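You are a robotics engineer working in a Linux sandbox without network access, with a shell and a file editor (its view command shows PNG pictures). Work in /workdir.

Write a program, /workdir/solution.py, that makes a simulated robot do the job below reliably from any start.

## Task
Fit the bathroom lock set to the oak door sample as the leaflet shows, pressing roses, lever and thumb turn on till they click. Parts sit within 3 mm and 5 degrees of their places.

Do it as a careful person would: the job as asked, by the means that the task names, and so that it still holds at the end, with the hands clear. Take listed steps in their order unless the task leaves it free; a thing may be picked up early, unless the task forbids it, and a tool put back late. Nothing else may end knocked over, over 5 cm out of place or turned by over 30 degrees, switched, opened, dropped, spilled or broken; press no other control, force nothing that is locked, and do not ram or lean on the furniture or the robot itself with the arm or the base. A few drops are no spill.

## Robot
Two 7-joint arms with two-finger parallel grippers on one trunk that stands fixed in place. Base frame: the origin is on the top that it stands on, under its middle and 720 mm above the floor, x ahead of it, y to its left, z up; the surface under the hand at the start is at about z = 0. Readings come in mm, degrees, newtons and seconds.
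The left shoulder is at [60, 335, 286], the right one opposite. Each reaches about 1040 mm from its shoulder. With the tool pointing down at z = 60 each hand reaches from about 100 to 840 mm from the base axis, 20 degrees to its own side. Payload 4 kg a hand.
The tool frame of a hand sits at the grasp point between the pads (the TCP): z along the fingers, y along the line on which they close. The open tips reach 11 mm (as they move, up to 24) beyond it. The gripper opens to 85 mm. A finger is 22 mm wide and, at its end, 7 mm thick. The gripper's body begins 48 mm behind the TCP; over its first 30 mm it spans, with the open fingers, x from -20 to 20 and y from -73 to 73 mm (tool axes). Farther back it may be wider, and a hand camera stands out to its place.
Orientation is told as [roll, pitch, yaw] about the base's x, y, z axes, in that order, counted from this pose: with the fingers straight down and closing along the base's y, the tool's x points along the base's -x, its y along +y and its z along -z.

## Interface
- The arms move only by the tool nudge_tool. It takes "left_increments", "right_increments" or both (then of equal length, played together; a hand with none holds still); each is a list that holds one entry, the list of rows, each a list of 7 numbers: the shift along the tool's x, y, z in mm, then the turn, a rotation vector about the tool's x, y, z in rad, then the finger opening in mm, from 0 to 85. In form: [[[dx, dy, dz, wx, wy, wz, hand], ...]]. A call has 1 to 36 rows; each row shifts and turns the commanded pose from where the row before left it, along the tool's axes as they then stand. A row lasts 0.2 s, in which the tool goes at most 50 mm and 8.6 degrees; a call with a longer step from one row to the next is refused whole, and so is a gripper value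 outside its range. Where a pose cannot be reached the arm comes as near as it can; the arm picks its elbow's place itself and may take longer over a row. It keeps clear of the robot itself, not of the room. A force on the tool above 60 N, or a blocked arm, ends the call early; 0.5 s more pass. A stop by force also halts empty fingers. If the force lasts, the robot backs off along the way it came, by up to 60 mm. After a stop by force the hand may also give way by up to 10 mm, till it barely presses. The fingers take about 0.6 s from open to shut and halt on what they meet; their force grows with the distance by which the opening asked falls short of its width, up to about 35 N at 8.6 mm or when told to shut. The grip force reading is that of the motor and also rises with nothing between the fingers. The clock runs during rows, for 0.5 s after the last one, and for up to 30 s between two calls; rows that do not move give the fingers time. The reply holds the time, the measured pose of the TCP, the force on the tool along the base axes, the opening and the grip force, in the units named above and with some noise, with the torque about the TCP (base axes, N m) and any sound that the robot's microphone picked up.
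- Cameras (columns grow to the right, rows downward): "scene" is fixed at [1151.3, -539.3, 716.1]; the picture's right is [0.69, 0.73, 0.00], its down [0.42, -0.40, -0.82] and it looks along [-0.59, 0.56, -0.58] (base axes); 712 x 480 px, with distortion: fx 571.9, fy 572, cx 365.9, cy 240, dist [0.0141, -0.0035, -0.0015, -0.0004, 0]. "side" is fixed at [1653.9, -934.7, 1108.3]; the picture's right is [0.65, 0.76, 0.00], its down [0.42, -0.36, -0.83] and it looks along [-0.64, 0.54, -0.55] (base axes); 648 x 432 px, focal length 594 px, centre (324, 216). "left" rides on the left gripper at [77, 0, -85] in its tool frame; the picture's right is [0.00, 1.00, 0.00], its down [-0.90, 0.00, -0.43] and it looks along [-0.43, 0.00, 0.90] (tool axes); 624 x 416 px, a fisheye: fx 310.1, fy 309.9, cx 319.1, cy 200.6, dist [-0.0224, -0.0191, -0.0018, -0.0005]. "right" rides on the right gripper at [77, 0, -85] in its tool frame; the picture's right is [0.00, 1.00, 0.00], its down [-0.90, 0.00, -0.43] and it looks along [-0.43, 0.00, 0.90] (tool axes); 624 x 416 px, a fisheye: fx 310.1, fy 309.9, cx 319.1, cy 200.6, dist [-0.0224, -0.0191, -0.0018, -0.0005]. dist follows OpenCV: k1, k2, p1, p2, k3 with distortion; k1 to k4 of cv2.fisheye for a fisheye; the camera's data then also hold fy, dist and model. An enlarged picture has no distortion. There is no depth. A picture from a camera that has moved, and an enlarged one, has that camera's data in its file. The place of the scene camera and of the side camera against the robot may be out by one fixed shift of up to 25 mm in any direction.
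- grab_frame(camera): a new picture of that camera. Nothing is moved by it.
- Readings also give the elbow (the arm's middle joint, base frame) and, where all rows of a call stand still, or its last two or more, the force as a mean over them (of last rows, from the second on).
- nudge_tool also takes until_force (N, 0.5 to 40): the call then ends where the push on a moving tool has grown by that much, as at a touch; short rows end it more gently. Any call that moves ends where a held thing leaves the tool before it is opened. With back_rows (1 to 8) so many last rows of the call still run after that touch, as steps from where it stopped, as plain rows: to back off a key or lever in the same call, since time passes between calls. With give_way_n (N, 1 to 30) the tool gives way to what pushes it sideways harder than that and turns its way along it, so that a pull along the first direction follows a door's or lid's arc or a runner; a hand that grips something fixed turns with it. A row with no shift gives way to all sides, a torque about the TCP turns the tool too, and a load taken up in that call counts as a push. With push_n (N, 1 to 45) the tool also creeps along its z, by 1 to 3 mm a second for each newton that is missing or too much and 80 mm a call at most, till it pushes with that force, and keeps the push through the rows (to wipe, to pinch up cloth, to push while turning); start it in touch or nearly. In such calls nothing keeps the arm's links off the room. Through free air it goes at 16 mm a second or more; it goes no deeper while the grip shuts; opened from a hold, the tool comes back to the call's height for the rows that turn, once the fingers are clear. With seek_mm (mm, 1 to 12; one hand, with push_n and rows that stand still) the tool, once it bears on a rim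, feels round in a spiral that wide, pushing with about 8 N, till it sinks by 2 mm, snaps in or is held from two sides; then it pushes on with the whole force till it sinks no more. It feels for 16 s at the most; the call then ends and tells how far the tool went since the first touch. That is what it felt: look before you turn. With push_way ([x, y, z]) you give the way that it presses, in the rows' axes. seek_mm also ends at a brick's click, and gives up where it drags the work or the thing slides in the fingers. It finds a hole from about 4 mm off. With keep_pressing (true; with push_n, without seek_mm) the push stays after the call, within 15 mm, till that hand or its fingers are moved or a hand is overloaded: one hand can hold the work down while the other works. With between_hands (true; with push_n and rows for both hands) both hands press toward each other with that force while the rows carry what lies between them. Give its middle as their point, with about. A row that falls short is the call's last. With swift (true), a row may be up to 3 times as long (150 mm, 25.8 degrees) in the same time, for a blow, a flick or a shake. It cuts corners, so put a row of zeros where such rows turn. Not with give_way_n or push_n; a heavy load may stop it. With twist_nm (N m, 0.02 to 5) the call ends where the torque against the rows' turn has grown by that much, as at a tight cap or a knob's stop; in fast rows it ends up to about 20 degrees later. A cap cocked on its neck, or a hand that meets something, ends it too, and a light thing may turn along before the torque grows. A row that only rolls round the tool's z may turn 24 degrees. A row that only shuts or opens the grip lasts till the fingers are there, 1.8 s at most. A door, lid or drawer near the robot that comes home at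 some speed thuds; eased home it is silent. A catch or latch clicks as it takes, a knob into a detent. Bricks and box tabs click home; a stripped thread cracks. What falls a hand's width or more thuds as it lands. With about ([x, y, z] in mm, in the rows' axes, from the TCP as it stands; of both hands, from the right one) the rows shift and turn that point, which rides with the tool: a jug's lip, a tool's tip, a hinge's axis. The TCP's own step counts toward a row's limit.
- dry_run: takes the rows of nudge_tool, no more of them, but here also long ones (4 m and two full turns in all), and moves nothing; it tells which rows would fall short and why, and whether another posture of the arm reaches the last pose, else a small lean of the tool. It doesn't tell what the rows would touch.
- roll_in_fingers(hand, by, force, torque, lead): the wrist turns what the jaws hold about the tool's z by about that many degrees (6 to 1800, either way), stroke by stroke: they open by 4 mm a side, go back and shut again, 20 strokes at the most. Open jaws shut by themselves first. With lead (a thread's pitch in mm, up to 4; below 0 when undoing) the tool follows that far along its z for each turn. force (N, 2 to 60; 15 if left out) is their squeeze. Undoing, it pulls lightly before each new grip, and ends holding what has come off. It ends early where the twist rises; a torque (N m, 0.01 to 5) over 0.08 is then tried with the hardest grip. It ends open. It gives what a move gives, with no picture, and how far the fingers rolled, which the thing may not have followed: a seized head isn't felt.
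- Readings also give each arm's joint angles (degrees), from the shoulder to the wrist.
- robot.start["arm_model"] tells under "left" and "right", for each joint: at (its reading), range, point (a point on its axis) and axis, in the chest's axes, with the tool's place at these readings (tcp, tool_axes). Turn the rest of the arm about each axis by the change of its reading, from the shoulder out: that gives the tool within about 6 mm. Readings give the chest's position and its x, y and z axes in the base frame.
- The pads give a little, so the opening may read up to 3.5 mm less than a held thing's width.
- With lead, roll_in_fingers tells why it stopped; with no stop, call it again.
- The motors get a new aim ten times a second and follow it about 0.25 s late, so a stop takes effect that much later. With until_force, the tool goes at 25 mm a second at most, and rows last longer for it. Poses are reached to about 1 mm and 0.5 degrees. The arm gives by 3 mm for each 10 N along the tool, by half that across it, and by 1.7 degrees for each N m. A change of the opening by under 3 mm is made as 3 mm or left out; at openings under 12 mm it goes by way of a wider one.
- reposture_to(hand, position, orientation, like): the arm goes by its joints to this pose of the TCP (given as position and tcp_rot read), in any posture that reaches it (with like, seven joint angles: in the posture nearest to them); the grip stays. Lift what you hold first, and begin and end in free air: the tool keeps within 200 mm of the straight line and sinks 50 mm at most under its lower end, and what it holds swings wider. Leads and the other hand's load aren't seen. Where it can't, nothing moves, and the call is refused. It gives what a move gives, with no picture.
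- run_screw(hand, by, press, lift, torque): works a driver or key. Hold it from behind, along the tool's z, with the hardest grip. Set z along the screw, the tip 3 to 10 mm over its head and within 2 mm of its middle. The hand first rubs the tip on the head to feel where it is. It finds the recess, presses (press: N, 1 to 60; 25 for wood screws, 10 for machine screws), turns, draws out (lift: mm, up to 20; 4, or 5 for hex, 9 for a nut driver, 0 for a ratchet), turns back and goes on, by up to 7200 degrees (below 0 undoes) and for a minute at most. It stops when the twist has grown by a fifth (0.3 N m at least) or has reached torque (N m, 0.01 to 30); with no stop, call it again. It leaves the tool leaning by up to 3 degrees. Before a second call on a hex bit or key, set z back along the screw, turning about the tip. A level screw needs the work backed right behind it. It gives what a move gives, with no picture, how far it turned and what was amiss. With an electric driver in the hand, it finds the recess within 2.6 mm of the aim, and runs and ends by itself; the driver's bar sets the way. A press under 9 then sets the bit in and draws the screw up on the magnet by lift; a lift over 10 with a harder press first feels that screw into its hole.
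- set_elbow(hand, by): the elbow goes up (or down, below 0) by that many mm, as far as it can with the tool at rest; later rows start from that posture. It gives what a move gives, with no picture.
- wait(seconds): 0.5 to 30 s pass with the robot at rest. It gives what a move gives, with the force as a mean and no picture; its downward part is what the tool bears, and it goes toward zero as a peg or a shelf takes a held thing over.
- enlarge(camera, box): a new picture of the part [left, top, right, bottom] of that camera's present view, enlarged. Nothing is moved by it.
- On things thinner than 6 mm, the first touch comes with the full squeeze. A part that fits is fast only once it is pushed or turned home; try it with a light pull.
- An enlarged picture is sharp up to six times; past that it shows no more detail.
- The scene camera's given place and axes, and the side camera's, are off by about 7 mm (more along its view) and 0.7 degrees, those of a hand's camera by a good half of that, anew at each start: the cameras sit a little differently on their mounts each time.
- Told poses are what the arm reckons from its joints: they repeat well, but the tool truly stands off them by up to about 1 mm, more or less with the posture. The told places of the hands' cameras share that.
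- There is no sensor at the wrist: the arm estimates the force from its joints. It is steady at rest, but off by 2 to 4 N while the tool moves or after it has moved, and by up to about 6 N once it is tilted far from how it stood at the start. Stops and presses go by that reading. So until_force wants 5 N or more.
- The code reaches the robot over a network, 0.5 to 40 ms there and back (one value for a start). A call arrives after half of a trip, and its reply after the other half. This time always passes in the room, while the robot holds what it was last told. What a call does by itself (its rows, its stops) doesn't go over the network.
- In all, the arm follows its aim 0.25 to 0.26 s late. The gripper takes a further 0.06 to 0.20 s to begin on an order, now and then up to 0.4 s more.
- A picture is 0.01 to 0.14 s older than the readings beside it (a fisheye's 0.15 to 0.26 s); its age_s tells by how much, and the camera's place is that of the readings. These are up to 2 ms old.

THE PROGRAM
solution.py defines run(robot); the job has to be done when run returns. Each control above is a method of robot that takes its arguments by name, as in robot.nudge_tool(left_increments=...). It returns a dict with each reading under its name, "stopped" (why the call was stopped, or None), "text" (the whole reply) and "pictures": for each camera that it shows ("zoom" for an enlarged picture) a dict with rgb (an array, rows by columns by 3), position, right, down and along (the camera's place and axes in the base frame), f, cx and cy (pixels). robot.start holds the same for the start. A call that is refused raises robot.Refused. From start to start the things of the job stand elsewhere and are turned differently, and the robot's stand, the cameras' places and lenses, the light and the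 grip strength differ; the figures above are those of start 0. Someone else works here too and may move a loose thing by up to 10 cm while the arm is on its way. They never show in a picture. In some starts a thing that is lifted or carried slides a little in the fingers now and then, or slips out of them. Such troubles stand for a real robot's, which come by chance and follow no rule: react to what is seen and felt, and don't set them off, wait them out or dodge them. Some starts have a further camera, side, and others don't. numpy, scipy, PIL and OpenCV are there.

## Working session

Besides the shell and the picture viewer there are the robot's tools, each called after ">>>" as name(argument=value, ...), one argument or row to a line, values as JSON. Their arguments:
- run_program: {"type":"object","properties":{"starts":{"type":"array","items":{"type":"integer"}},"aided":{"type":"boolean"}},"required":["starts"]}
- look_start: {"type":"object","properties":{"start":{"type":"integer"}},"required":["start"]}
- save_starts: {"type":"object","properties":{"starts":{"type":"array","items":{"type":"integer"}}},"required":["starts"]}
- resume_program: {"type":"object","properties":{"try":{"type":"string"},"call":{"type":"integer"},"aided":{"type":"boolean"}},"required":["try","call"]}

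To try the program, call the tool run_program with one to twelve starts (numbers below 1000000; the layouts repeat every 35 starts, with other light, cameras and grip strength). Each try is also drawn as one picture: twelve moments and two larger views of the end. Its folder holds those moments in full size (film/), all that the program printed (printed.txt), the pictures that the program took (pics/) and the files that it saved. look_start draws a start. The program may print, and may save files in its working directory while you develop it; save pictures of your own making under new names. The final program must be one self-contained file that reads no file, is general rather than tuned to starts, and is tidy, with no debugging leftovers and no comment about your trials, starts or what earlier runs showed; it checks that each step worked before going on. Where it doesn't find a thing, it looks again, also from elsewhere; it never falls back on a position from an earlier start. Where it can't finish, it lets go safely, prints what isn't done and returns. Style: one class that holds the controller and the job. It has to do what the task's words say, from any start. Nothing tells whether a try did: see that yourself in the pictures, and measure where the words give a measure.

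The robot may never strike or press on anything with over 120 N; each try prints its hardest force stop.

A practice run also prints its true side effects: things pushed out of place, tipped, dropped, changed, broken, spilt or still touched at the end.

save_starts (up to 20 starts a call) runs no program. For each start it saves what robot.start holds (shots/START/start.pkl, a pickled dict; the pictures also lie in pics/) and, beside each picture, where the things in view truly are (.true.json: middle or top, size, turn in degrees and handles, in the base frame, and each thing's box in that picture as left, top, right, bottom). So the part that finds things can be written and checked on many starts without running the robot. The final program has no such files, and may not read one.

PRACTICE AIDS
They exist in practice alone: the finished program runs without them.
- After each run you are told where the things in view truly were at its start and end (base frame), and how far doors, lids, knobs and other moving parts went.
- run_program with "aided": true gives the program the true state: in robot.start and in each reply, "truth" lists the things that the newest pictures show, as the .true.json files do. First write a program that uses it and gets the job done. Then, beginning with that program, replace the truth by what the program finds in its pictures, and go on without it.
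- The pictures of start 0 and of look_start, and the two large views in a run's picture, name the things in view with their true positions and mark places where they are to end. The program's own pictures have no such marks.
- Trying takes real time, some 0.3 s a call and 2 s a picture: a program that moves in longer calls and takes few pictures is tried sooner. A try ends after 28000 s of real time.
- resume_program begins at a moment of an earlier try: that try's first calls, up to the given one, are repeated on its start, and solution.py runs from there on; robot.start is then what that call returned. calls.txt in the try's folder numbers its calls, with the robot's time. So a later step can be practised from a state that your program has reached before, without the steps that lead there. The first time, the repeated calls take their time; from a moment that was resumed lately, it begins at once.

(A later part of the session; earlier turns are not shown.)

```bash
cd /workdir && cat src/65_parts.py src/70_handle.py
```

```text
    def get_bearings(self):
        """Finds the door sample, how the cameras sit, the leaflet's stand and the parts."""
        views = [self.find_door()]
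        for hand, margin in (('right', 30), ('left', 22)):
            self.margin = margin
            self.calibrate(hand, views)
        self.parts = {name: self.door @ m for name, m in SPINDLE_RACK.items()}
        self.rest('left')
        scene = self.photo('scene', moved(self.door, (80, 60, 40)), 560)
        x, match = fit(STATION, [scene], lambda x, v: inv(v.camera @ twist(x)) @ self.door,
                       (18, 18, 18, 0.7, 0.7, 0.7), (40, 25, 12, 6, 3, 2))
        self.fixes['scene'], scene.camera = twist(x), scene.camera @ twist(x)
        self.scene_agrees = match > 0.33
        leaflet, match = find_leaflet(views[:1] + [scene] * self.scene_agrees, self.door)
        self.leaflet = leaflet if match > 0.22 else None
        self.survey()

    def read(self, view):
        return read_metal(view, self.door, self.furniture())

    def nearest_hand(self, point):
        return min(HANDS, key=lambda hand: norm(point - self.chains[hand].points[1]))

    def survey(self):
        """Looks over the whole worktop for the loose parts."""
        spots = moved(self.door, SURVEY + self.random.normal(0, (25, 25, 0), np.shape(SURVEY)) * (self.surveys > 0))
        leans = ((0, 15, 30, 42), (30, 42), (20, 50))[self.surveys % 3]
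        self.surveys += 1
        views = []
        for hand in HANDS:
            self.rest(OTHER[hand])
            for spot in spots:
                if self.nearest_hand(spot) == hand:
                    with suppress(Setback):
                        views.append(self.read(self.look(hand, spot, 240, (380, 430), leans)))
        if self.scene_agrees:
            self.rest(HANDS[-1])
            views.append(self.read(self.photo('scene', moved(self.door, (20, 0, 20)), 520)))
        held = [load.name for load in self.loads.values() if load]
        self.parts = {n: m for n, m in self.parts.items() if n in (*self.fitted, *SPINDLE_RACK, *held)}
        self.identify(views)
        for colour in {shape_of(name).colour for name in SEATS if name not in self.parts}:
            patches = [unclaimed(patch, self.parts) for patch in metal_spots(views, self.door, colour)]
            for patch in [patch for patch in patches if len(patch) > 20][:4]:
                if any(shape_of(name).colour == colour for name in SEATS if name not in self.parts):
                    with suppress(Setback):
                        self.identify(self.close_views(patch.mean(0) + 15 * Z, 120))

    def identify(self, views):
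        missing = [name for name in SEATS if name not in self.parts]
        self.parts = identify(missing, self.parts, views, self.door, self.furniture(), self.random, self.surveys > 1)

    def close_views(self, point, radius, without=(), hand=None):
        """Two looks at the point from different sides."""
        first = hand or self.nearest_hand(point)
        for hand in (first, OTHER[first]):
            views = []
            with suppress(Setback):
                self.rest(OTHER[hand])
                for leans in ((0, 15, 30, 45), (30, 45)):
                    views.append(self.read(self.look(hand, point, radius, (230, 280), leans, earlier=views, without=without)))
                return views
        raise Setback('neither hand can get a look at it')

    def locate(self, name):
        """Finds from close by exactly how a loose part lies."""
        model, guess = shape_of(name), self.parts[name]
        middle = moved(guess, model.middle)
        views = self.close_views(middle, model.radius + 40, [name])
        if name in SPINDLE_RACK and abs(guess[2, 2]) > 0.97:
            self.parts[name], match = fit_pose(model, views, guess, (1, 1, 1, 0.7, 0.7, 1), (2.5, 1.2, 0.7), self.furniture())
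            if match > 0.2:
                return
        spots = middle * (1, 1, 0) + floor_at(self.door, middle) * Z + self.random.normal(0, (12, 12, 0), (50, 3))
        lean = 180 if guess[2, 2] < 0.85 else model.lean
        found = settle(model, views, guess, self.furniture()), search(model, views, spots, self.random, self.furniture(), lean)
        score, part = max(found, key=lambda entry: entry[0])
        self.parts[name] = bedded(model, part, self.furniture() + [TABLE])
        if score < SURE + 0.08 * (name in SPINDLE_RACK):
            del self.parts[name]
            raise Setback('it is no longer where it was')

    def fixed_solids(self):
        return self.furniture() + [s for n in self.fitted for s in placed(self.parts[n], shape_of(n).solids)]

    def anchored(self, view, point):
        """The view with its camera shifted so that the door sample, near the point, is where it is known to be."""
        rims = [SHAPES['rose'].edges + np.r_[SEATS[n][:3, 3], [0] * 10] for n in self.fitted if n.endswith('rose')]
        solids = DOOR.solids + [s for n in self.fitted for s in placed(SEATS[n], shape_of(n).solids)]
        sample_piece = SimpleNamespace(solids=solids, edges=np.concatenate([DOOR.edges] + rims), middle=moved(inv(self.door), point))
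        loads = [s for h, load in self.loads.items() if load for s in placed(self.load_pose(h), shape_of(load.name).solids)]
        view.slack = 0.1
        door, match = fit_pose(sample_piece, [view], self.door, (1, 1, 1, 0.15, 0.15, 0.15), (3, 1.5, 0.8, 0.6), loads)
        if match > 0.25:
            view.camera = self.door @ inv(door) @ view.camera
        view.slack = 0.2 if match > 0.25 else 1.0
        return view

    def examine(self, name):
        """Looks at the part's seat, and tells whether the part is in it or on the way in."""
        model, seat = shape_of(name), self.door @ SEATS[name]
        point = moved(seat, -6 * Y if name in TUBES else model.middle * (0, 0.4, 0))
        point[2] = point[2] if name in TUBES else ROSE_TOP + 8
        views = self.close_views(point, 85, [name], min(HANDS, key=lambda h: norm(self.tool(h)[:3, 3] - point)))
        views = [self.anchored(view, point) for view in views]
        guesses = [seat @ pose(-short * model.way) for short in np.arange(0, min(model.depth, 50), 4)]
        part, match = max((fit_pose(model, views, guess, (2, 2, 2, 2, 2, 3), (2.5, 1.2, 0.7), self.fixed_solids())
                           for guess in guesses + [self.parts.get(name, seat)]), key=lambda entry: entry[1])
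        self.seen = match
        if match < 0.27:
            self.parts.pop(name, None)
            return False
        self.parts[name] = part
        return True

    # ------------------------------------------------------------ choosing how to hold a part

    def resting(self, hand):
        return self.arm_solids(hand, self.rest_posture(hand))

    def ways_in(self, hand, *stages):
        """Posture and cost for tool poses from which the arm can go straight on through the later stages."""
        other = self.resting(OTHER[hand])
        first, cost = self.postures(hand, stages[0], other)
        q = first
        for start, goal in zip(stages, stages[1:]):
            q, good = follow(self.chains[hand], q, start, goal)
            cost = np.where(good & (self.arm_room(hand, q, other) > 10), cost, np.inf)
        return first, cost + 0.5 * strain(self.chains[hand], q)

    def seatings(self, hand, name, grips, width):
        """For each grip: the posture above the seat from which the part can be fitted, and its cost."""
        model, seat = shape_of(name), self.door @ SEATS[name]
        shorts = np.array([self.let_go_at(name, grip, width) for grip in grips])
        ends = np.array([seat @ pose(-max(short, 4) * model.way) @ grip for grip, short in zip(grips, shorts)])
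        hovers = seat @ pose(-(model.depth + HOVER) * model.way) @ grips
        obstacles = self.furniture() + self.things(name)
        room = np.min([hand_gap(tools, gap, obstacles) for tools, gap in (
            (ends, width), (ends, width + RELEASE), ((ends + hovers) / 2, width), (hovers, width))], 0)
        q, cost = self.ways_in(hand, shift(z=STANDOFF) @ hovers, hovers, ends)
        return q, np.where((room > 1) & (shorts < 42), cost + ramp(room, 4, 1), np.inf)

    @staticmethod
    def let_go_at(name, grip, width):
        """How far short of its seat a part is when the fingers have to let it go."""
        if name not in TUBES:
            return 0.0
        points = moved(grip, hand_skin(round(width)))
        return points[points[:, 2] < DOOR_TOP - MORTISE_Z + 5, 1].max(initial=0) + 4

    def pick_options(self, name, options):
        """Of the pairs of symmetry and grasp, the cheapest ones with which a hand can lift the part."""
        part, obstacles = self.parts[name], self.furniture() + self.things(name)
        options = sorted(options, key=lambda option: option[1].cost)
        tools = np.reshape([part @ symmetry @ g.pose for symmetry, g in options], (-1, 4, 4))
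        tips = np.array([[(x, k * (g.width / 2 + 9), tip_reach(g.width)) for x in (-11, 11) for k in (1, -1)] for _, g in options])
        possible = (tools[:, 2, 2] < -0.5) & (carried(tools, tips.reshape(-1, 4, 3))[..., 2].min(1) > 0.8)
        plans, rooms = [], {}
        for hand in HANDS:
            wrists = moved_by_each(tools, -310 * Z) - self.chains[hand].points[1]
            free = []
            for k in np.flatnonzero(possible & (norm(wrists, axis=1) < 728)):
                grasp = options[k][1]
                if k not in rooms:
                    rooms[k] = (grasp.fits or pads_only(name, grasp)) and approach_room(tools[k], grasp.width, obstacles)
                free += [k] * bool(rooms[k])
                if len(free) == 150:
                    break
            if free:
                q, cost = self.ways_in(hand, tools[free] @ shift(z=-LOOK_FROM), tools[free], shift(z=LIFT) @ tools[free])
                for k, posture, effort in zip(free, q, cost):
                    (symmetry, grasp), (opening, room) = options[k], rooms[k]
                    effort += grasp.cost + 2 * ramp(room, 8, 1) + 2 * ramp(opening - grasp.width, 16, 8) + 3 * (1 + tools[k, 2, 2])
                    plans.append(SimpleNamespace(hand=hand, q=posture, tool=tools[k], symmetry=symmetry, grasp=grasp,
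                                                 opening=opening, cost=effort))
        return sorted((plan for plan in plans if np.isfinite(plan.cost)), key=lambda plan: plan.cost)

    def plan_pick(self, name, to_fit=True):
        """How the part is best picked up: in a grasp that fits it, else in one that the other hand
        can take it from, else in any grasp that lets it be laid down in the open."""
        fitting = fitting_grasps(name)
        seat_costs = {hand: dict(zip(map(id, fitting), self.seatings(hand, name, np.array([g.pose for g in fitting]), fitting[0].width)[1]))
                      for hand in HANDS}
        direct = self.pick_options(name, product(shape_of(name).symmetries, fitting))
        best = min(((p.cost + to_fit * min(seat_costs[p.hand][id(p.grasp)], RELAY), p) for p in direct),
                   key=lambda entry: entry[0], default=(np.inf, None))
        if best[0] < HANDOVER + 1:
            return best[1]
        rough = self.pick_options(name, [(np.eye(4), g) for g in rough_grasps(name, self.parts[name])])
        for plan in sorted(direct + rough, key=lambda p: p.cost):
            total = plan.cost + to_fit * RELAY
            if to_fit and plan.cost + HANDOVER < best[0]:
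                total = min([total] + [plan.cost + HANDOVER + cost + seat_costs[OTHER[plan.hand]][id(g)]
                                       for cost, _, g in takeovers(name, plan.grasp.pose, plan.grasp.width)])
            best = min(best, (total, plan), key=lambda entry: entry[0])
        if best[1]: best[1].total = best[0]
        return best[1]

    def meet(self, hand, relatives, costs, retreat=False):
        """Brings the hand into the open so that the other can take one of the poses relative to it,
        and the other hand to there or, for a handover, to LOOK_FROM before it. Tells which pose."""
        other, count = OTHER[hand], 200
        picks = self.random.integers(len(relatives), size=count)
        tools = []
        for relative in relatives[picks]:
            across = Z - relative[:3, 2] + relative[:3, 3] / 300
            midway = frame(relative[:3, 3] / 2, Z + relative[:3, 2] + 0.1 * unit(np.cross(across, X + 0.1 * Y)), across)
            place = self.random.uniform((330, -170, 220), (540, 130, 340))
            swivel = twist(np.r_[0, 0, 0, self.random.normal(0, (12, 14, 28))])
            tools.append(frame(place, -Z, -Y if hand == 'left' else Y) @ swivel @ inv(midway))
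        tools = np.array(tools)
        partners = tools @ relatives[picks]
        back = shift(z=-LOOK_FROM * retreat)
        q, cost = self.ways_in(hand, tools, tools @ back)
        others_q, others_cost = self.ways_in(other, partners @ back, partners)
        room = np.minimum(self.hand_room(hand, tools, []), self.hand_room(other, partners @ back, []))
        cost = np.where(room > 30, cost + others_cost + np.array(costs)[picks], np.inf)
        for k in np.argsort(cost)[:30]:
            if np.isfinite(cost[k]) and self.arm_room(other, others_q[k:k + 1], self.arm_solids(hand, q[k]))[0] > 30:
                self.rest(other)
                self.travel(hand, q[k], tools[k])
                self.travel(other, others_q[k], partners[k] @ back)
                return picks[k]
        raise Setback('the hands find no place to meet')

    # ------------------------------------------------------------ holding

    def load_pose(self, hand):
        return self.tool(hand) @ self.loads[hand].pose

    def holds(self, hand, width):
        return max(width - 5, 2) < self.gap(hand) < width + 3.5

    def grip(self, hand, name, part, width):
        """Shuts the fingers on a part that is in the given pose."""
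        self.jaws(hand, 0)
        if not self.holds(hand, width):
            self.jaws(hand, spread_for(max(self.gap(hand), width), 5))
            raise Setback('the fingers did not get it')
        self.loads[hand] = SimpleNamespace(name=name, pose=inv(self.tool(hand)) @ part, width=width, lean=self.tool(hand), turned=False)

    def let_go(self, hand, opening=None):
        load = self.loads[hand]
        self.parts[load.name], self.loads[hand] = self.load_pose(hand), None
        self.jaws(hand, opening or load.width + RELEASE)

    def withdraw(self, hand, way):
        """Goes back into free air from wherever the hand has got to."""
        goal = pose(way) @ self.tool(hand)
        reply = self.rows(hand, [goal], 20)
        self.aims[hand] = self.tool(hand)
        if reply['stopped']:
            raise Setback(f"the {hand} hand was stopped: {reply['stopped']}")

    def check_load(self, hand, views):
        """Sees from two sides how the part lies in the fingers now; it may have slid or swung between the pads."""
        load, model = self.loads[hand], shape_of(self.loads[hand].name)
        if not self.holds(hand, load.width):
            raise Setback('it has slipped in the fingers')
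        tool, pads, screens = self.tool(hand), shift(z=tip_reach(load.width) - 6), self.fixed_solids()

        def fitted_from(start, reaches):
            x, match = fit(model, views, lambda x, v: inv(v.camera) @ tool @ pads @ twist(x) @ inv(pads) @ start,
                           (3, 1.5, 3, 3, 5, 3), reaches, screens)
            return match, pads @ twist(x) @ inv(pads) @ start

        slips = [pads @ shift(x, 0, z) @ turn(Y, swing) @ inv(pads) @ load.pose
                 for x, z, swing in product((0, -8, 8), (0, 7), (0, -12, 12, -26, 26))]
        rough = sorted((fitted_from(start, (4, 2)) for start in slips[1:]), key=lambda found: -found[0])
        match, unmoved = fitted_from(load.pose, (3, 1.5, 0.8, 0.6))
        match, load.pose = max([(match + 0.03, unmoved)] + [fitted_from(start, (1.5, 0.8, 0.6)) for _, start in rough[:3]],
                               key=lambda found: found[0])
        if match < 0.2:
            raise Setback('it does not show in the fingers')
        return match

    def two_views(self, hand):
        """The held part as the cameras of both hands see it."""
        model = shape_of(self.loads[hand].name)
        views = [self.photo(h, moved(self.load_pose(hand), model.middle), model.radius + 20) for h in (hand, OTHER[hand])]
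        views[1].slack = 1.5
        return views

    def pick(self, name, plan):
        hand, model = plan.hand, shape_of(name)
        self.rest(OTHER[hand])
        self.travel(hand, plan.q, plan.tool @ shift(z=-LOOK_FROM))
        view = self.read(self.photo(hand, moved(self.parts[name], model.middle), model.radius + 25))
        part, match = fit_pose(model, [view], self.parts[name], (1.2, 1.2, 1.2, 1.5, 1.5, 1.5), (3, 1.5, 0.8), self.furniture())
        self.seen = match
        if match < 0.2:
            raise Setback('it is not where it was')
        tool = pose((part - self.parts[name])[:3] @ np.r_[model.middle, 1] * (1, 1, 0.5)) @ plan.tool
        self.jaws(hand, plan.opening)
        try:
            self.move(hand, tool @ shift(z=-35))
            if self.feel(hand, tool, TOUCH):
                if apart(self.tool(hand), tool)[0] > 3.5:
                    raise Setback('the fingers met something on the way to it')
                self.withdraw(hand, 1.3 * Z)
            self.grip(hand, name, part @ plan.symmetry, plan.grasp.width)
        except Setback:
            self.withdraw(hand, -LOOK_FROM * tool[:3, 2])
            raise
        self.move(hand, *(shift(z=z) @ self.aims[hand] for z in (4, 12, LIFT)), step=20)

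    def hand_over(self, giver, options):
        taker, load = OTHER[giver], self.loads[giver]
        model = shape_of(load.name)
        self.jaws(taker, spread_for(options[0][2].width, 12))
        choice = self.meet(giver, np.array([load.pose @ s @ g.pose for _, s, g in options]), [o[0] for o in options], True)
        _, symmetry, grasp = options[choice]
        views = self.two_views(giver)
        self.check_load(giver, views)
        views[0].slack, views[1].slack = 1.5, 0.2
        part = fit_pose(model, views, self.load_pose(giver), (1.5, 1.5, 1.5, 0.5, 0.5, 0.5), (2, 1, 0.6))[0]
        tool = part @ symmetry @ grasp.pose
        self.jaws(taker, spread_for(grasp.width, 6))
        try:
            self.move(taker, tool @ shift(z=-LOOK_FROM + 20), tool @ shift(z=-40))
            if self.feel(taker, tool, TOUCH) and apart(self.tool(taker), tool)[0] > 3:
                raise Setback('the second hand met something')
            self.grip(taker, load.name, part @ symmetry, grasp.width)
        except Setback:
            self.withdraw(taker, -LOOK_FROM * tool[:3, 2])
            raise
        self.let_go(giver, load.width + 14)
        self.loads[taker].lean = DOWN
        self.withdraw(giver, -LOOK_FROM * self.tool(giver)[:3, 2])

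    def find_lugs(self, hand):
        """Shows a rose's underside to the other hand's camera, to see how its lugs are turned."""
        other, load, rose = OTHER[hand], self.loads[hand], SHAPES['rose']
        to_tool = inv(self.mounts[other] @ self.fixes[other] @ turn(X, 8))
        centre = load.pose[:3, 3]
        sights = [unit(k * X - 0.8 * load.pose[:3, 2]) for k in (1, -1)]
        relatives = [frame(centre + 215 * s, -s, Y) @ turn(Z, a) @ to_tool for s in sights for a in range(0, 360, 45)]
        self.meet(hand, np.array(relatives), np.zeros(len(relatives)))
        views = self.two_views(hand)
        self.check_load(hand, views)
        view = views[1]
        part = fit_pose(rose, [view], self.load_pose(hand), (2, 2, 2, 1, 1, 0.01))[0]
        view.slack = 0.15
        found = [(match, angle + x[0]) for angle in range(0, 180, 5) for x, match in [
            fit(rose.lugs, [view], lambda x, v: inv(v.camera) @ part @ turn(Z, angle + x[0]), [3], (1.2, 0.7, 0.5))]]
        match, angle = max(found)
        rival = max(m for m, a in found if abs((a - angle + 90) % 180 - 90) > 25)
        self.seen = match / rival
        if match < 1.3 * rival:
            raise Setback('its lugs do not show')
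        load.pose, load.turned = load.pose @ turn(Z, angle), True

    def put_down(self, hand):
        """Lays what the hand holds on a free part of the table."""
        load, model = self.loads[hand], shape_of(self.loads[hand].name)
        spots = moved(self.door, ground((-450, 500), (-300, 250), 0, 40).reshape(-1, 3))
        columns = [s for h in HANDS for s in self.column(h)]
        room = distance(self.furniture() + self.things() + columns + placed(self.door, [APRON]), spots + 10 * Z) - model.radius
        spots = spots[np.argsort(norm(spots - (400, 0, 0), axis=1) - 10 * np.minimum(room, 55))[:12]]
        tools = []
        for spot, heading in product(spots, range(0, 360, 45)):
            tool = turn(Z, heading) @ pose(axes=load.lean[:3, :3])
            lowest = min(moved(tool @ load.pose, model.points)[:, 2].min(), moved(tool, hand_skin(round(load.width)))[:, 2].min())
            tools.append(pose(spot - moved(tool @ load.pose, model.middle) * (1, 1, 0) - lowest * Z) @ tool)
        tools = np.array(tools)
        q, cost = self.ways_in(hand, shift(z=LIFT) @ tools, tools)
        cost[hand_gap(tools, load.width + RELEASE, self.furniture() + self.things() + columns) < 8] = np.inf
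        best = cost.argmin()
        if not np.isfinite(cost[best]):
            raise Setback('there is no place to lay it down')
        self.rest(OTHER[hand])
        self.travel(hand, q[best], shift(z=LIFT) @ tools[best])
        self.move(hand, shift(z=25) @ tools[best])
        self.feel(hand, shift(z=-3) @ tools[best], TOUCH)
        self.let_go(hand)
        self.withdraw(hand, LIFT * Z)
```

```bash
cd /workdir && cat src/80_job.py dev/debug.py dev/dv.py dev/show.py dev/tl.py build.sh dev/sub.py
```

```text
    # ------------------------------------------------------------ fitting a held part

    def click(self):
        return 'snap' in self.sounds

    def align(self, hand, name):
        """Brings the part before its seat, by what both hands' cameras see of it and of the door. Gives the last views."""
        model, load, seat = shape_of(name), self.loads[hand], self.door @ SEATS[name]
        hover, mouth = seat @ pose(-(model.depth + HOVER) * model.way), moved(seat, model.nose - model.depth * model.way)
        focus = (mouth + moved(hover, model.middle)) / 2
        path = [s for m in (hover, seat) for s in placed(m @ inv(load.pose), fingers(spread_for(load.width, 6)) + PALM)]
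        self.face(OTHER[hand], focus, (250, 300), (45, 57, 68), along=self.tool(hand)[:3, 1], keep_clear=path)
        for _ in range(5):
            middle = (mouth + 2 * moved(self.load_pose(hand), model.middle)) / 3
            views = [self.anchored(self.photo(h, middle, 100), mouth) for h in (hand, OTHER[hand])]
            self.check_load(hand, views)
            if not suits_fitting(name, inv(load.pose), load.width):
                raise Setback('it has shifted in the fingers')
            off, turned = apart(self.load_pose(hand), hover)
            self.move(hand, hover @ inv(load.pose), step=25)
            if off < 4 and turned < 3:
                return views
        raise Setback('it does not stay in line with its seat')

    def spindle_top(self, name, views, screens):
        """Where the top of a seated spindle is; it has some play."""
        model, seat = shape_of(name), self.door @ SEATS[name]
        screens = screens + self.furniture() + self.things(name)
        spindle, match = fit_pose(model, views, seat, (0.5, 0.5, 0.3, 1.5, 1.5, 3), (2.5, 1.2, 0.7), screens)
        return moved(spindle if match > 0.2 else seat, model.length * Z)

    def seek(self, hand, way):
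        """Lets the tool feel its way in from a rim."""
        self.call('nudge_tool', **{hand + '_increments': [[[0.0] * 6 + [float(self.openings[hand])]] * 3]},
                  push_n=9, seek_mm=4, push_way=(way @ self.tool(hand)[:3, :3]).tolist())
        self.aims[hand] = self.tool(hand)

    def slide_in(self, hand, goal, way, play):
        """Moves along the way to the goal, feeling past rims. Tells how far it stays short."""
        def left():
            return (goal - self.tool(hand))[:3, 3] @ way

        for _ in range(3):
            line = pose((left() + play / 2) * way) @ self.aims[hand]
            if not self.feel(hand, line, TOUCH) or left() < play or self.click():
                break
            before = left()
            self.seek(hand, way)
            if left() < play or left() > before - 1.5 or self.click():
                break
        return left()

    def press(self, hand, way, forces):
        """Presses ever harder until there is a click."""
        for force in forces:
            if not self.click():
                self.feel(hand, pose((0.4 * force + 5) * way) @ self.aims[hand], force, 1.5)

    def insert(self, hand, q, symmetry):
        load = self.loads[hand]
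        name, model, seat = load.name, shape_of(load.name), self.door @ SEATS[load.name]
        load.pose = load.pose @ symmetry
        way = self.door[:3, :3] @ model.way
        self.rest(OTHER[hand])
        self.travel(hand, q, shift(z=STANDOFF) @ seat @ pose(-(model.depth + HOVER) * model.way) @ inv(load.pose))
        views = self.align(hand, name)
        grip = inv(load.pose)
        self.sounds.clear()
        try:
            if name in CLICKING:
                top = self.spindle_top(CLICKING[name], views, placed(self.load_pose(hand), model.solids))
                threaded = pose(top - 5 * Z, seat[:3, :3]) @ grip
                self.move(hand, shift(z=9) @ threaded, step=25)
                if self.slide_in(hand, threaded, way, 1.5) > 2.5:
                    raise Setback('it does not go over its spindle')
                self.feel(hand, pose(((threaded - seat @ grip)[:3, 3] @ way + 1.5) * way) @ seat @ grip, TOUCH)
            else:
                self.move(hand, seat @ pose(-(model.depth + 4) * model.way) @ grip, step=25)
            goal = seat @ pose(-self.let_go_at(name, grip, load.width) * model.way) @ grip
            left = self.slide_in(hand, goal, way, 3.0 if name in CLICKING else 1.5)
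            if left > 3.5 and not self.click():
                raise Setback(f'it stops {left:.0f} mm short')
        except Setback:
            self.withdraw(hand, -((self.load_pose(hand) - seat)[:3, 3] @ way + model.depth + HOVER) * way)
            self.withdraw(hand, STANDOFF * Z)
            raise
        if name in CLICKING:
            self.press(hand, way, (12, 20, 28))
            self.clicked[name] = self.click()
        self.let_go(hand)
        self.withdraw(hand, STANDOFF * Z)
        if name in TUBES:
            self.push(hand, name)

    # ------------------------------------------------------------ pushing a part home with the fingertips

    def offset(self, name):
        """How far the part is short of its seat, how far beside the way there, and how far turned."""
        model, found = shape_of(name), []
        for symmetry in model.symmetries:
            off = untwist(inv(self.door @ SEATS[name]) @ self.parts[name] @ symmetry)
            off[5] *= not name.endswith('rose')
            short = -off[:3] @ model.way
            found.append((short, norm(off[:3] + short * model.way), norm(off[3:])))
        return min(found, key=lambda entry: entry[2])

    def at_seat(self, name):
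        short, beside, turned = self.offset(name)
        return -8 < short < shape_of(name).depth and beside < 8 and turned < 20

    def started(self, name):
        """Whether the part is so far in that a push takes it home."""
        short, beside, turned = self.offset(name)
        return name not in SPINDLE_RACK and short < (48 if name in TUBES else 4) and beside < 4.5 and turned < 12

    def seated(self, name):
        short, beside, turned = self.offset(name)
        return abs(short) < 1.6 and beside < 2.6 and turned < (8 if name in SPINDLE_RACK else 4.5) and (
            name not in CLICKING or self.clicked.get(name, False))

    def push(self, hand, name):
        model, seat = shape_of(name), self.door @ SEATS[name]
        way, short = self.door[:3, :3] @ model.way, self.offset(name)[0]
        gap, tips, forces = model.pushed
        ends = np.array([seat @ frame(tips, -Z, k * X) @ shift(z=-tip_reach(max(gap, 2))) for k in (1, -1)])
        befores = pose(-(short + 8) * way) @ ends
        aboves = shift(z=STANDOFF) @ befores
        q, cost = self.ways_in(hand, aboves, befores, ends)
        best = cost.argmin()
        if not np.isfinite(cost[best]):
            raise Setback('the hand cannot get behind it')
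        if np.abs(q[best] - self.joints(hand)).max() > 30:
            self.rest(OTHER[hand])
        self.travel(hand, q[best], aboves[best])
        self.jaws(hand, gap)
        self.sounds.clear()
        try:
            self.move(hand, shift(z=28) @ befores[best])
            if self.feel(hand, befores[best], TOUCH):
                raise Setback('the fingers met something before it')
            self.feel(hand, pose(4 * way) @ ends[best], TOUCH)
            self.press(hand, way, forces)
            self.clicked[name] = self.click()
        finally:
            self.withdraw(hand, -8 * way)
            self.withdraw(hand, STANDOFF * Z)
        self.parts[name] = seat

    # ------------------------------------------------------------ the job

    def take(self, name):
        plan = self.plan_pick(name)
        if plan:
            return self.pick(name, plan)
        point = moved(self.parts[name], shape_of(name).middle)
        others = {n: distance(placed(m, shape_of(n).solids), point) for n, m in self.parts.items() if n not in (name, *self.fitted)}
        if min(others.values(), default=np.inf) > 90:
            raise Setback('the fingers cannot get at it')
        self.clear_away(min(others, key=others.get))

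    def in_the_way(self, name):
        """A loose part that lies where this one has to pass, if there is one."""
        model, seat, grasp = shape_of(name), self.door @ SEATS[name], fitting_grasps(name)[0]
        points = np.r_[model.points, moved(grasp.pose, hand_skin(grasp.width + 12))]
        swept = np.concatenate([moved(seat @ pose(-short * model.way), points) for short in np.arange(0, model.depth + HOVER + 5, 12)])
        return next((n for n, m in self.parts.items() if n not in (name, *self.fitted)
                     and clearance(placed(m, shape_of(n).solids), swept, 10).min() < 2.5), None)

    def clear_away(self, name):
        self.locate(name)
        plan = self.plan_pick(name, to_fit=False)
        if plan is None:
            raise Setback(f'the {name} is in the way')
        self.pick(name, plan)
        self.put_down(plan.hand)

    def bring(self, hand):
        """Takes a held part one step on: to its seat if the grip suits, or else into a better grip."""
        load = self.loads[hand]
        model = shape_of(load.name)
        if not self.holds(hand, load.width):
            raise Setback('it has slipped in the fingers')
        grips = np.array([inv(load.pose @ symmetry) for symmetry in model.symmetries])
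        suits = np.array([suits_fitting(load.name, grip, load.width) for grip in grips])
        if suits.any() and load.name.endswith('rose') and not load.turned:
            return self.find_lugs(hand)
        if suits.any():
            q, cost = self.seatings(hand, load.name, grips, load.width)
            cost = np.where(suits, cost + 0.5 * (np.arange(len(cost)) > 0), np.inf)
            if np.isfinite(cost.min()):
                return self.insert(hand, q[cost.argmin()], model.symmetries[cost.argmin()])
        options = takeovers(load.name, grips[0], load.width)[:8]
        if options:
            later = self.seatings(OTHER[hand], load.name, np.array([g.pose for _, _, g in options]), options[0][2].width)[1]
            options = [(cost + more, s, g) for (cost, s, g), more in zip(options, later) if np.isfinite(more)]
        if options:
            return self.hand_over(hand, options)
        self.put_down(hand)

    def recover(self):
        """After a setback: forgets what has left the fingers, and takes empty hands out of the way."""
        for hand, load in self.loads.items():
            if load and self.gap(hand) < 2:
                self.loads[hand] = None
                self.parts.pop(load.name, None)
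        for hand in HANDS:
            with suppress(Setback):
                if not self.loads[hand]:
                    self.rest(hand)
                elif not self.holds(hand, self.loads[hand].width):
                    self.put_down(hand)

    def advance(self, name):
        """Does the next thing that the part needs, and tells whether it is fitted."""
        hand = next((hand for hand in HANDS if self.loads[hand]), None)
        if hand:
            (self.bring if self.loads[hand].name == name else self.put_down)(hand)
        elif blocker := self.in_the_way(name):
            self.clear_away(blocker)
        elif name in self.parts and not self.at_seat(name):
            self.locate(name)
            self.take(name)
        elif not self.examine(name):
            self.survey()
            if name not in self.parts:
                raise Setback('it is nowhere to be seen')
        elif self.seated(name):
            return True
        elif self.started(name):
            self.push(self.nearest_hand(self.parts[name][:3, 3]), name)
        else:
            self.take(name)
        return False

    def fit_part(self, name):
        setbacks = 0
        for _ in range(30):
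            try:
                if self.advance(name):
                    return self.fitted.append(name)
            except Setback as setback:
                print(f'{name}: {setback}')
                self.recover()
                setbacks += 1
                if setbacks == 8:
                    break
        raise Setback(f'The {name} could not be fitted.')

    def work(self):
        try:
            self.get_bearings()
            for name in SEATS:
                self.fit_part(name)
        except Setback as setback:
            print(setback)
        for hand in HANDS:
            try:
                if self.loads[hand]:
                    self.put_down(hand)
                if self.door is not None:
                    self.rest(hand)
            except Setback as setback:
                print(setback)
        undone = [name for name in SEATS if name not in self.fitted]
        print('Not fitted: ' + ', '.join(undone) if undone else 'The lock set is fitted.')


def run(robot):
    LockFitter(robot).work()


import pickle, time, traceback, os
np.set_printoptions(suppress=True, precision=1, linewidth=250)
KIND = {'tubular latch': 'latch', 'tubular bolt': 'bolt', 'door rose': 'rose', 'lever handle': 'lever', 'thumb turn': 'thumb turn', 'thick spindle': 'thick spindle', 'thin spindle': 'thin spindle'}
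def slim(v):
    return dict(rgb=cv2.imencode('.jpg', v.rgb, [cv2.IMWRITE_JPEG_QUALITY, 97, cv2.IMWRITE_JPEG_SAMPLING_FACTOR, cv2.IMWRITE_JPEG_SAMPLING_FACTOR_444])[1], **{k: x for k, x in vars(v).items() if k not in ('rgb', 'blurs', 'screens', 'metal')}, screens=[tuple(s) for s in v.screens])
class Debug(LockFitter):
    calls, depth, shots = 0, 0, 0
    def log(s, *a):
        with open('log.txt', 'a') as f: print('%4.0f c%d%s' % (s.now['t'], s.calls, ' ' * s.depth), *a, file=f)
    def call(s, control, **k):
        try: r = LockFitter.call(s, control, **k)
        except Refusal as e: s.log('REFUSED', e, *([k['hand'], s.joints(k['hand']), np.array(k['like']), s.joints(OTHER[k['hand']])] if 'like' in k else [])); raise
        s.calls += 1
        if r.get('truth') and control == 'enlarge': s.truth = r['truth']
        if r.get('heard') or (r.get('stopped') and 'as much as was asked' not in r['stopped']):
            s.log('  >', control, r.get('heard') or '', '|', str(r.get('stopped')).split(';')[0][-70:])
        return r
    def photo(s, c, p, r):
        v = LockFitter.photo(s, c, p, r)
        v.truth, v.number = getattr(s, 'truth', []), s.shots
        os.makedirs('views', exist_ok=True)
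        pickle.dump(dict(view=slim(v), door=s.door, leaflet=s.leaflet, parts=dict(s.parts), fitted=list(s.fitted), tools={h: s.tool(h) for h in HANDS}, loads={h: l and dict(vars(l)) for h, l in s.loads.items()}, point=p, stack=[f.name for f in traceback.extract_stack() if f.name in TRACED]), open('views/%03d.pkl' % s.shots, 'wb'))
        s.shots += 1
        return v
    def err(s, name, m):
        sh = shape_of(name); c = moved(m, sh.middle)
        ts = [t for t in getattr(s, 'truth', []) if t['name'] in KIND and SHAPES[KIND[t['name']]] is sh and 'centre' in t]
        if not ts: return ''
        t = min(ts, key=lambda t: norm(c - t['centre']))
        return 'err %s tilt %.0f/%.0f yaw %.0f' % (c - t['centre'], np.degrees(np.arccos(np.clip(m[2, 2], -1, 1))), t.get('tilt', 0), (heading_of(m) - t['yaw'] + 90) % 180 - 90)
    def save(s):
        pickle.dump({k: v for k, v in vars(s).items() if k not in ('robot', 'now', 'cameras')} | {'cameras': {n: slim(v) for n, v in s.cameras.items()}}, open('state%d.pkl' % s.calls, 'wb'))
    def after(s, n, a, r, before):
        if n == 'check_load':
            l = s.loads[a[0]]; return 'm%.2f change %s gap %.1f %s' % (r, untwist(inv(pose(l.pose[:3, 3])) @ l.pose @ inv(before) @ pose(l.pose[:3, 3])), s.gap(a[0]), s.err(l.name, s.load_pose(a[0])))
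        if n in ('locate', 'examine') and a[0] in s.parts: return '%s %s %s' % ('m%.2f' % s.seen if r else '', np.array(s.offset(a[0])) if r else '', s.err(a[0], s.parts[a[0]]))
        if n in ('examine', 'pick'): return '%s m%.2f' % (r, s.seen)
        if n == 'survey': return ' '.join('%s%s' % (k[:7], moved(inv(s.door) @ m, shape_of(k).middle).round()) for k, m in s.parts.items())
        if n == 'plan_pick': return r and '%s cost %.1f lean %.0f w%d open %d fits %s' % (r.hand, r.cost, np.degrees(np.arccos(-r.tool[2, 2])), r.grasp.width, r.opening, r.grasp.fits)
        if n == 'spindle_top': return moved(inv(s.door @ SEATS[a[0]]), r)
        if n == 'find_lugs': return 'ratio %.2f ' % s.seen + s.err(s.loads[a[0]].name, s.load_pose(a[0]))
        if n in ('feel', 'seek'): return '%s short %s F %s' % (r, (inv(s.door) @ a[1])[:3, 3] - (inv(s.door) @ s.tool(a[0]))[:3, 3] if n == 'feel' else '', np.array(s.now[a[0] + '_contact_force']))
        if n == 'grip': return 'gap %.1f' % s.gap(a[0])
        if n == 'get_bearings': return 'door %s %.1f scene %s leaflet %s' % (s.door[:3, 3], heading_of(s.door), s.scene_agrees, s.leaflet is not None)
        return r if isinstance(r, (float, bool, np.floating)) else ''
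TRACED = 'get_bearings calibrate survey locate examine plan_pick pick hand_over find_lugs put_down insert push align spindle_top slide_in seek feel check_load grip clear_away fit_part'.split()
def traced(n):
    f = getattr(LockFitter, n)
    def g(s, *a, **k):
        before = s.loads[a[0]].pose if n == 'check_load' else None
        words = ' '.join(x for x in a if isinstance(x, str)); first = s.shots
        if n in ('fit_part', 'insert', 'hand_over', 'find_lugs'): s.save()
        s.depth += 1
        try: r = f(s, *a, **k)
        except Setback as e: s.depth -= 1; s.log('!!', n, words, e); raise
        s.depth -= 1
        if n == 'feel' and not r: return r
        s.log(n, words, 'v%d-%d' % (first, s.shots - 1) if s.shots > first else '', s.after(n, a, r, before))
        return r
    setattr(Debug, n, g)
for n_ in TRACED:
    if hasattr(LockFitter, n_): traced(n_)
def run(robot):
    s = Debug(robot)
    try: s.work()
    except Exception: s.log(traceback.format_exc()); print(traceback.format_exc()[-600:])
    s.log('END cpu %.0f' % time.process_time())
import json,glob,sys,time,pickle,os
sys.path.insert(0,'/workdir')
exec(compile(''.join(open(_f).read() for _f in sorted(glob.glob('/workdir/src/*.py'))),'/workdir/dev/all.py','exec'));open('/workdir/dev/all.py','w').write(''.join(open(_f).read() for _f in sorted(glob.glob('/workdir/src/*.py'))))
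from mont import mont
np.set_printoptions(suppress=True,precision=2,linewidth=200)
def load(f,fix=np.eye(4)):
    c=json.load(open(f.replace('.png','.json')));c['rgb']=cv2.imread(f)[...,::-1].copy()
    v=as_view(c,told_camera(c)@fix);v.name=f;return v
def draw(v,items,scale=1,crop=False):
    im=cv2.resize(v.rgb[...,::-1].copy(),None,fx=scale,fy=scale,interpolation=cv2.INTER_CUBIC)
    for model,M,*col in items:
        tc=inv(v.camera)@M
        p,t,_=visible_edges(model,inv(tc)[:3,3],placed(inv(M),v.screens))
        for u in pixels(v,moved(tc,p)):
            if np.abs(u).max()<3000: cv2.circle(im,tuple((((u+.5)*scale-.5)*16).astype(int)),14,col[0] if col else (0,255,0),-1,cv2.LINE_AA,4)
    return im
def mk(solids,edges,**k):
    return SimpleNamespace(solids=solids,edges=np.concatenate(edges),middle=np.zeros(3),**k)
def dimfit(make,d0,views,place,spread,reaches=(3,1.5,1,.8,.6),dsig=1.5):
    "make(dims)->model; alternates edge search with a joint solve for dims and x"
    names=list(d0);d=np.array([d0[n] for n in names],float);x=np.zeros(len(spread));nx=len(x);nd=len(d)
    sl=np.zeros(2*len(views))
    for reach in reaches:
      for rep in range(2):
        model=make(SimpleNamespace(**dict(zip(names,d))))
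        P=lambda x,sl,k: shift(*sl[2*k:2*k+2])@place(x,views[k])
        prior=np.r_[spread,[dsig]*nd,[v.slack for v in views for _ in 'xy']]**-2.0
        N=np.diag(prior);g=prior*np.r_[x,d-np.array(list(d0.values())),sl];sc=[]
        alts=[]
        for j in range(nd):
            dd=d.copy();dd[j]+=1e-4;alts.append(make(SimpleNamespace(**dict(zip(names,dd)))).edges)
        for k,v in enumerate(views):
            m=P(x,sl,k);e=find_edges(model,v,m,reach)
            if e is None: continue
            rows=(e.planes[:,:,None]*np.c_[e.points,np.ones(len(e.points))][:,None]).reshape(-1,12)
            misses=(rows@m[:3].ravel())[:,None]+e.offsets;soft=max(reach*(.5,.3)[rep],.9*e.pixel)
            votes=e.strength/(1+(misses/soft)**2)**2;b=votes.argmax(1);i=np.arange(len(b));miss,vote=misses[i,b],votes[i,b]
            J=np.zeros((len(b),len(prior)))
            for j in range(nx): J[:,j]=rows@(P(x+1e-3*np.eye(nx)[j],sl,k)-m)[:3].ravel()/1e-3
            E=model.edges[e.index];side=(e.points-E[:,:3])/np.maximum(E[:,12:],1e-9)
            for j in range(nd):
                if len(alts[j])!=len(model.edges): continue
                D=(alts[j][e.index]-E)/1e-4;J[:,nx+j]=(e.planes*((D[:,:3]+side*D[:,12:])@m[:3,:3].T)).sum(1)
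            J[:,nx+nd+2*k:nx+nd+2*k+2]=e.planes[:,:2]
            W=J.T*vote/(1.5*soft)**2;N+=W@J;g+=W@miss;sc.append(vote.mean())
        s=np.linalg.solve(N,g);x-=s[:nx];d-=s[nx:nx+nd];sl-=s[nx+nd:]
    sd=np.sqrt(np.diag(inv(N)))
    print('x',x,'match',np.round(sc,2),'slack',sl)
    print('  '.join('%s=%.2f(%.2f)'%(n,a,b) for n,a,b in zip(names,d,sd[nx:])))
    return x,make(SimpleNamespace(**dict(zip(names,d)))),[P(x,sl,k) for k in range(len(views))]
def truth(st):
    th={}
    for s in (st%35,st%35+35):
        for f in glob.glob(f'/workdir/shots/{s}/pics/*.true.json'):
            for t in json.load(open(f))['things']: th[(t['name'],tuple(t['centre']))]=t
    return [th[k] for k in sorted(th)]
def true_door(st):
    t=[t for t in truth(st) if t['name']=='thin spindle'][0]
    return shift(*t['centre'][:2])@turn(Z,t['yaw'])@shift(325,0)
def unslim(d):
    v=SimpleNamespace(**d);v.rgb=cv2.imdecode(d['rgb'],1);v.blurs={};v.screens=[Solid(*s) for s in d['screens']];return v
DATA={int(f.split('start')[1].split('/')[0]):f for f in sorted(glob.glob('/workdir/runs/0[12][90]_start*/data.pkl'))}
def data(st):
    D=pickle.load(open(DATA[st],'rb'))
    for k in ('cal','survey'): D[k]=[unslim(v) for v in D[k]]
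    D['scene']=unslim(D['scene']);D['close']=[(t,p,[unslim(v) for v in vs]) for t,p,vs in D['close']]
    return SimpleNamespace(**D)
bgr=lambda v:v.rgb[...,::-1].copy()
KIND={'tubular latch':'latch','tubular bolt':'bolt','door rose':'rose','lever handle':'lever','thumb turn':'thumb turn','thick spindle':'thick spindle','thin spindle':'thin spindle'}
def furn(D): return placed(D.door,FIXTURES+LADDER)+placed(D.leaflet,LEAFLET.solids)+MAST+[BEHIND]
def err(t,m):
    sh=SHAPES[KIND[t['name']]];e=moved(m,sh.middle)-t['centre'];tilt=np.degrees(np.arccos(np.clip(m[2,2],-1,1)))
    return e,tilt-t['tilt'],(heading_of(m)-t['yaw']+90)%180-90
def crop(v,items,p,r=75,size=200):
    c=project(v,np.array(p,float));h=r*v.f/norm(p-v.camera[:3,3]);k=size/(2*h)
    w=SimpleNamespace(**vars(v));w.rgb=cv2.warpAffine(v.rgb,np.array([[k,0,size/2-k*c[0]],[0,k,size/2-k*c[1]]]),(size,size),flags=cv2.INTER_CUBIC);w.f=v.f*k;w.centre=(v.centre-c)*k+size/2
    return draw(w,items)
def rec(run,k):
    R=SimpleNamespace(**pickle.load(open(glob.glob(f'/workdir/runs/{run}')[0]+'/views/%03d.pkl'%k,'rb')));R.view=unslim(R.view);R.held={h:(l['name'],R.tools[h]@l['pose']) for h,l in R.loads.items() if l};return R
def grid(ims,cols,out='v/a.png',size=None):
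    if size: ims=[cv2.resize(i,(size,int(size*i.shape[0]/i.shape[1])),interpolation=cv2.INTER_AREA) for i in ims]
    H,W=max(i.shape[0] for i in ims),max(i.shape[1] for i in ims);o=np.zeros((H*-(-len(ims)//cols),W*cols,3),np.uint8)
    for k,i in enumerate(ims): o[k//cols*H:k//cols*H+i.shape[0],k%cols*W:k%cols*W+i.shape[1]]=i
    cv2.imwrite('/workdir/'+out,o)
def label(im,t): return cv2.putText(im,str(t),(4,18),0,.55,(255,255,0),2)
# show.py SIZE COLS [-o] run:k,k,k ...   (-o: overlay held part and known parts)
exec(open('/workdir/dev/dv.py').read())
size,cols=map(int,sys.argv[1:3]);ims=[]
for a in sys.argv[3:]:
    if a=='-o': continue
    run,ks=a.split(':')
    for k in ks.split(','):
        R=rec(run.replace('_','_start'),int(k));v=R.view;items=[(shape_of(n),m) for n,m in {**R.parts,**dict(R.held.values())}.items()] if '-o' in sys.argv else []
        s=size/max(v.rgb.shape[:2]);w=SimpleNamespace(**vars(v));w.rgb=cv2.resize(v.rgb,None,fx=s,fy=s,interpolation=cv2.INTER_AREA);w.f=v.f*s;w.centre=(v.centre+.5)*s-.5
        ims.append(label(draw(w,items),run+':'+k))
grid(ims,cols)
# tl.py run name... : timeline of true centres (door frame) over the views
exec(open('/workdir/dev/dv.py').read())
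run=sys.argv[1].replace('_','_start');st=int(run.split('start')[1]);Dr=true_door(st);last={}
for k in range(len(glob.glob(f'/workdir/runs/{run}/views/*'))):
    R=pickle.load(open(f'/workdir/runs/{run}/views/%03d.pkl'%k,'rb'))
    for t in R['view']['truth']:
        if any(n in t['name'] for n in sys.argv[2:]) and 'centre' in t:
            c=tuple(moved(inv(Dr),t['centre']).round().astype(int).tolist())+(t.get('tilt'),int(t['yaw']))
            if c not in last.setdefault(t['name'],[])[-(2 if 'rose' in t['name'] else 1):]: last[t['name']].append(c);print(k,R['stack'][-1][:6],t['name'].split()[-1][:5],*c,end=' | ')
print()
#!/bin/sh
cat /workdir/src/*.py "$@" > /workdir/solution.py
def sub(f,a,b):
    s=open(f).read();assert s.count(a)==1,(f,a,s.count(a));open(f,'w').write(s.replace(a,b))
def cut(f,a,b,new):
    "replace from marker a up to (not including) marker b"
    s=open(f).read();i=s.index(a);j=s.index(b,i) if b else len(s);open(f,'w').write(s[:i]+new+s[j:])
```

```bash
cd /workdir && cut -c1-190 runs/022_start1/log.txt | head -70; export OMP_NUM_THREADS=1 OPENBLAS_NUM_THREADS=1; python dev/tl.py 022_1 latch
```

```text
  29 c17  calibrate right v1-4 0.5750765108719104
  60 c32  calibrate left v5-8 0.5921317041234477
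  92 c55  survey  v10-16 thick s[-325.   65.   46.] thin sp[-325.   -0.   42.] bolt[-254. -171.   13.] first r[  60. -112.   10.] second [195.  69.  13.] latch[ -64. -139.   11.] lever[324. 
  92 c55 get_bearings  v0-16 door [479.4  50.4   0.1] 0.2 scene True leaflet True
 130 c61  locate latch v17-18   err [-0.2  0.1 -0.2] tilt 4/4 yaw -0
 130 c61  plan_pick latch  right cost 0.7 lean 4 w20 open 38 fits True
 145 c68   grip right latch  gap 19.9
 147 c69  pick latch v19-19 None m0.56
 164 c76    check_load right  m0.47 change [-0.4 -0.4 -0.4 -0.3  0.6  0.1] gap 19.9 err [-0.5 -0.1  0.5] tilt 1/1 yaw 0
 170 c81    check_load right  m0.47 change [-0.1 -0.4  0.7  0.  -0.4 -0.2] gap 19.9 err [ 0.3  0.5 -0.4] tilt 0/0 yaw 1
 173 c82   align right latch v20-23 
 177 c84   slide_in right  -0.5603546445989182
 186 c91    feel right  True short [-0.1 23.6  0. ] F [-0.4 -0.8  1.3]
 190 c94   push right latch  
 190 c94  insert right v20-23 
 203 c102  examine latch v24-25 m0.36 [0.3 1.3 1.1] err [-1.8 10.  -1. ] tilt 1/0 yaw 1
 203 c102 fit_part latch v17-25 
 211 c108  locate bolt v26-27   err [0.9 0.4 0.6] tilt 4/4 yaw -0
 211 c108  plan_pick bolt  left cost 0.6 lean 4 w20 open 38 fits True
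 229 c116   grip left bolt  gap 19.9
 231 c117  pick bolt v28-28 None m0.58
 245 c124    check_load left  m0.53 change [-1.8  0.1 -0.1  0.2 -0.1  0.1] gap 19.9 err [-0.3  0.5  0.4] tilt 0/0 yaw -0
 250 c129    check_load left  m0.54 change [ 0.3 -0.8 -0.1 -0.5  0.1 -0.2] gap 19.9 err [ 0.8 -0.1  0. ] tilt 0/0 yaw 0
 253 c130   align left bolt v29-32 
 256 c132   slide_in left  -0.557338894916677
 266 c139    feel left  True short [ 0.8  4.7 -0. ] F [ 0.  -3.2  0.3]
 268 c140    feel left  True short [0.7 9.8 0.1] F [ 0.5 -2.8 -0.3]
 270 c142   push left bolt  
 270 c142  insert left v29-32 
 283 c150  examine bolt v33-34 m0.63 [-0.2  0.2  0.3] err [-0.8  0.2 -0.2] tilt 0/0 yaw 0
 283 c150 fit_part bolt v26-34 
 292 c156  locate thick spindle v35-36   err [-1.6  0.5 -0.5] tilt 1/0 yaw 1
 292 c156  plan_pick thick spindle  right cost 0.5 lean 1 w8 open 26 fits True
 306 c164   grip right thick spindle  gap 8.0
 308 c165  pick thick spindle v37-37 None m0.45
 319 c172    check_load right  m0.40 change [ 0.3 -0.6 -1.1  0.5 -1.  -3.3] gap 8.0 err [-0.8  1.   0.5] tilt 1/1 yaw -87
 324 c177    check_load right  m0.43 change [ 0.3  0.4 -0.2 -0.8  0.3  1.1] gap 8.0 err [-1.2  0.5  1. ] tilt 1/0 yaw -88
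 326 c178   align right thick spindle v38-41 
 329 c180    feel right  True short [ -0.1  -0.2 -40.9] F [ 0.8 -1.2  1.6]
 346 c181    seek right  None short  F [ 0.7 -2.6 10.3]
 346 c181   slide_in right  39.476108670789195
 348 c183  !! insert right it stops 39 mm short
 361 c192    check_load right  m0.42 change [-0.8 -0.2 -1.2  0.2 -0.6 -1.9] gap 8.0 err [-0.9  0.6  0.6] tilt 1/1 yaw -87
 366 c197    check_load right  m0.41 change [-0.1  0.1  0.1 -0.1  0.1  0.8] gap 8.0 err [-0.9  0.3  1. ] tilt 0/0 yaw -88
 368 c198   align right thick spindle v42-45 
 371 c200    feel right  True short [ -0.2   0.  -40.7] F [ 0.3 -0.5  1.6]
 388 c201    seek right  None short  F [ 0.4 -2.4  7. ]
 388 c201   slide_in right  39.484775755540745
 390 c203  !! insert right it stops 39 mm short
 403 c212    check_load right  m0.42 change [ 0.5  0.  -1.  -0.   0.4 -1.6] gap 8.0 err [-0.6  0.8  0.4] tilt 0/1 yaw -85
 408 c217    check_load right  m0.43 change [ 0.7  1.2  5.  -0.1  0.3 -9.6] gap 8.0 err [ 0.   0.7 -3.8] tilt 0/0 yaw -76
 413 c222    check_load right  m0.47 change [ 0.2 -0.2 -0.3  0.5 -0.4 -7.9] gap 8.0 err [ 0.4  1.1 -3.3] tilt 1/1 yaw -68
 417 c227    check_load right  m0.42 change [ 1.  -0.  -3.   0.4 -0.4 -7.1] gap 8.0 err [ 2.   1.4 -0.7] tilt 1/0 yaw -61
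 421 c232    check_load right  m0.38 change [-7.3 -2.5  0.8 -0.4  0.4 14.8] gap 8.0 err [-2.4 -4.8 -1. ] tilt 0/0 yaw -76
 424 c233   !! align right thick spindle it does not stay in line with its seat
 424 c233  !! insert right it does not stay in line with its seat
 437 c242    check_load right  m0.35 change [ 7.1 -0.2  7.4 -0.3  0.4 -4.1] gap 8.0 err [ 0.8  1.2 -8.7] tilt 0/0 yaw -72
 442 c247    check_load right  m0.36 change [-9.6 -1.5  2.1  0.1 -0.5  7.7] gap 8.0 err [ -2.6  -7.8 -11.3] tilt 1/1 yaw -79
 446 c252    check_load right  m0.37 change [ 8.9 -0.  -1.6 -0.3  0.2  1.9] gap 8.0 err [ -0.7   0.7 -10. ] tilt 1/0 yaw -81
 451 c257    check_load right  m0.48 change [-0.1 -0.   1.1  0.1 -0.3  0.9] gap 8.0 err [ -1.    0.9 -11.1] tilt 0/1 yaw -82
 453 c258   align right thick spindle v56-63 
 456 c260    feel right  True short [  0.4  -0.5 -29.7] F [ 0.9 -1.   2.6]
 473 c261    seek right  None short  F [-2.1 -0.2  8.1]
 473 c261   slide_in right  28.60429616417852
 476 c263  !! insert right it stops 29 mm short
 487 c270    check_load right  m0.42 change [-10.   -1.2   5.6   0.3  -1.2   3.8] gap 8.0 err [ -1.5  -7.8 -17.1] tilt 1/1 yaw -86
 492 c275    check_load right  m0.38 change [ 7.7 -0.3 -1.2 -0.1 -0.1 -3.8] gap 8.0 err [  0.1   0.5 -15.6] tilt 0/0 yaw -82
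 496 c280    check_load right  m0.47 change [ 0.7  0.9  1.6 -0.5  0.  -2.9] gap 8.0 err [ -0.4   1.4 -17. ] tilt 0/0 yaw -79
 498 c281   align right thick spindle v64-69 
 502 c283    feel right  True short [ -0.1  -0.4 -22.6] F [-0.2 -1.3  2.2]
0 get_be latch -63 -138 11 4 147 | 20 align latch -45 -51 99 1 0 | 22 align latch -45 -52 45 0 0 | 24 examin latch -45 21 44 0 0 | 76 align latch -45 22 44 0 0 | 
```

```bash
cd /workdir && export OMP_NUM_THREADS=1 OPENBLAS_NUM_THREADS=1; python dev/show.py 450 2 -o 022_1:24,25,33,34
```

```text
(no output)
```

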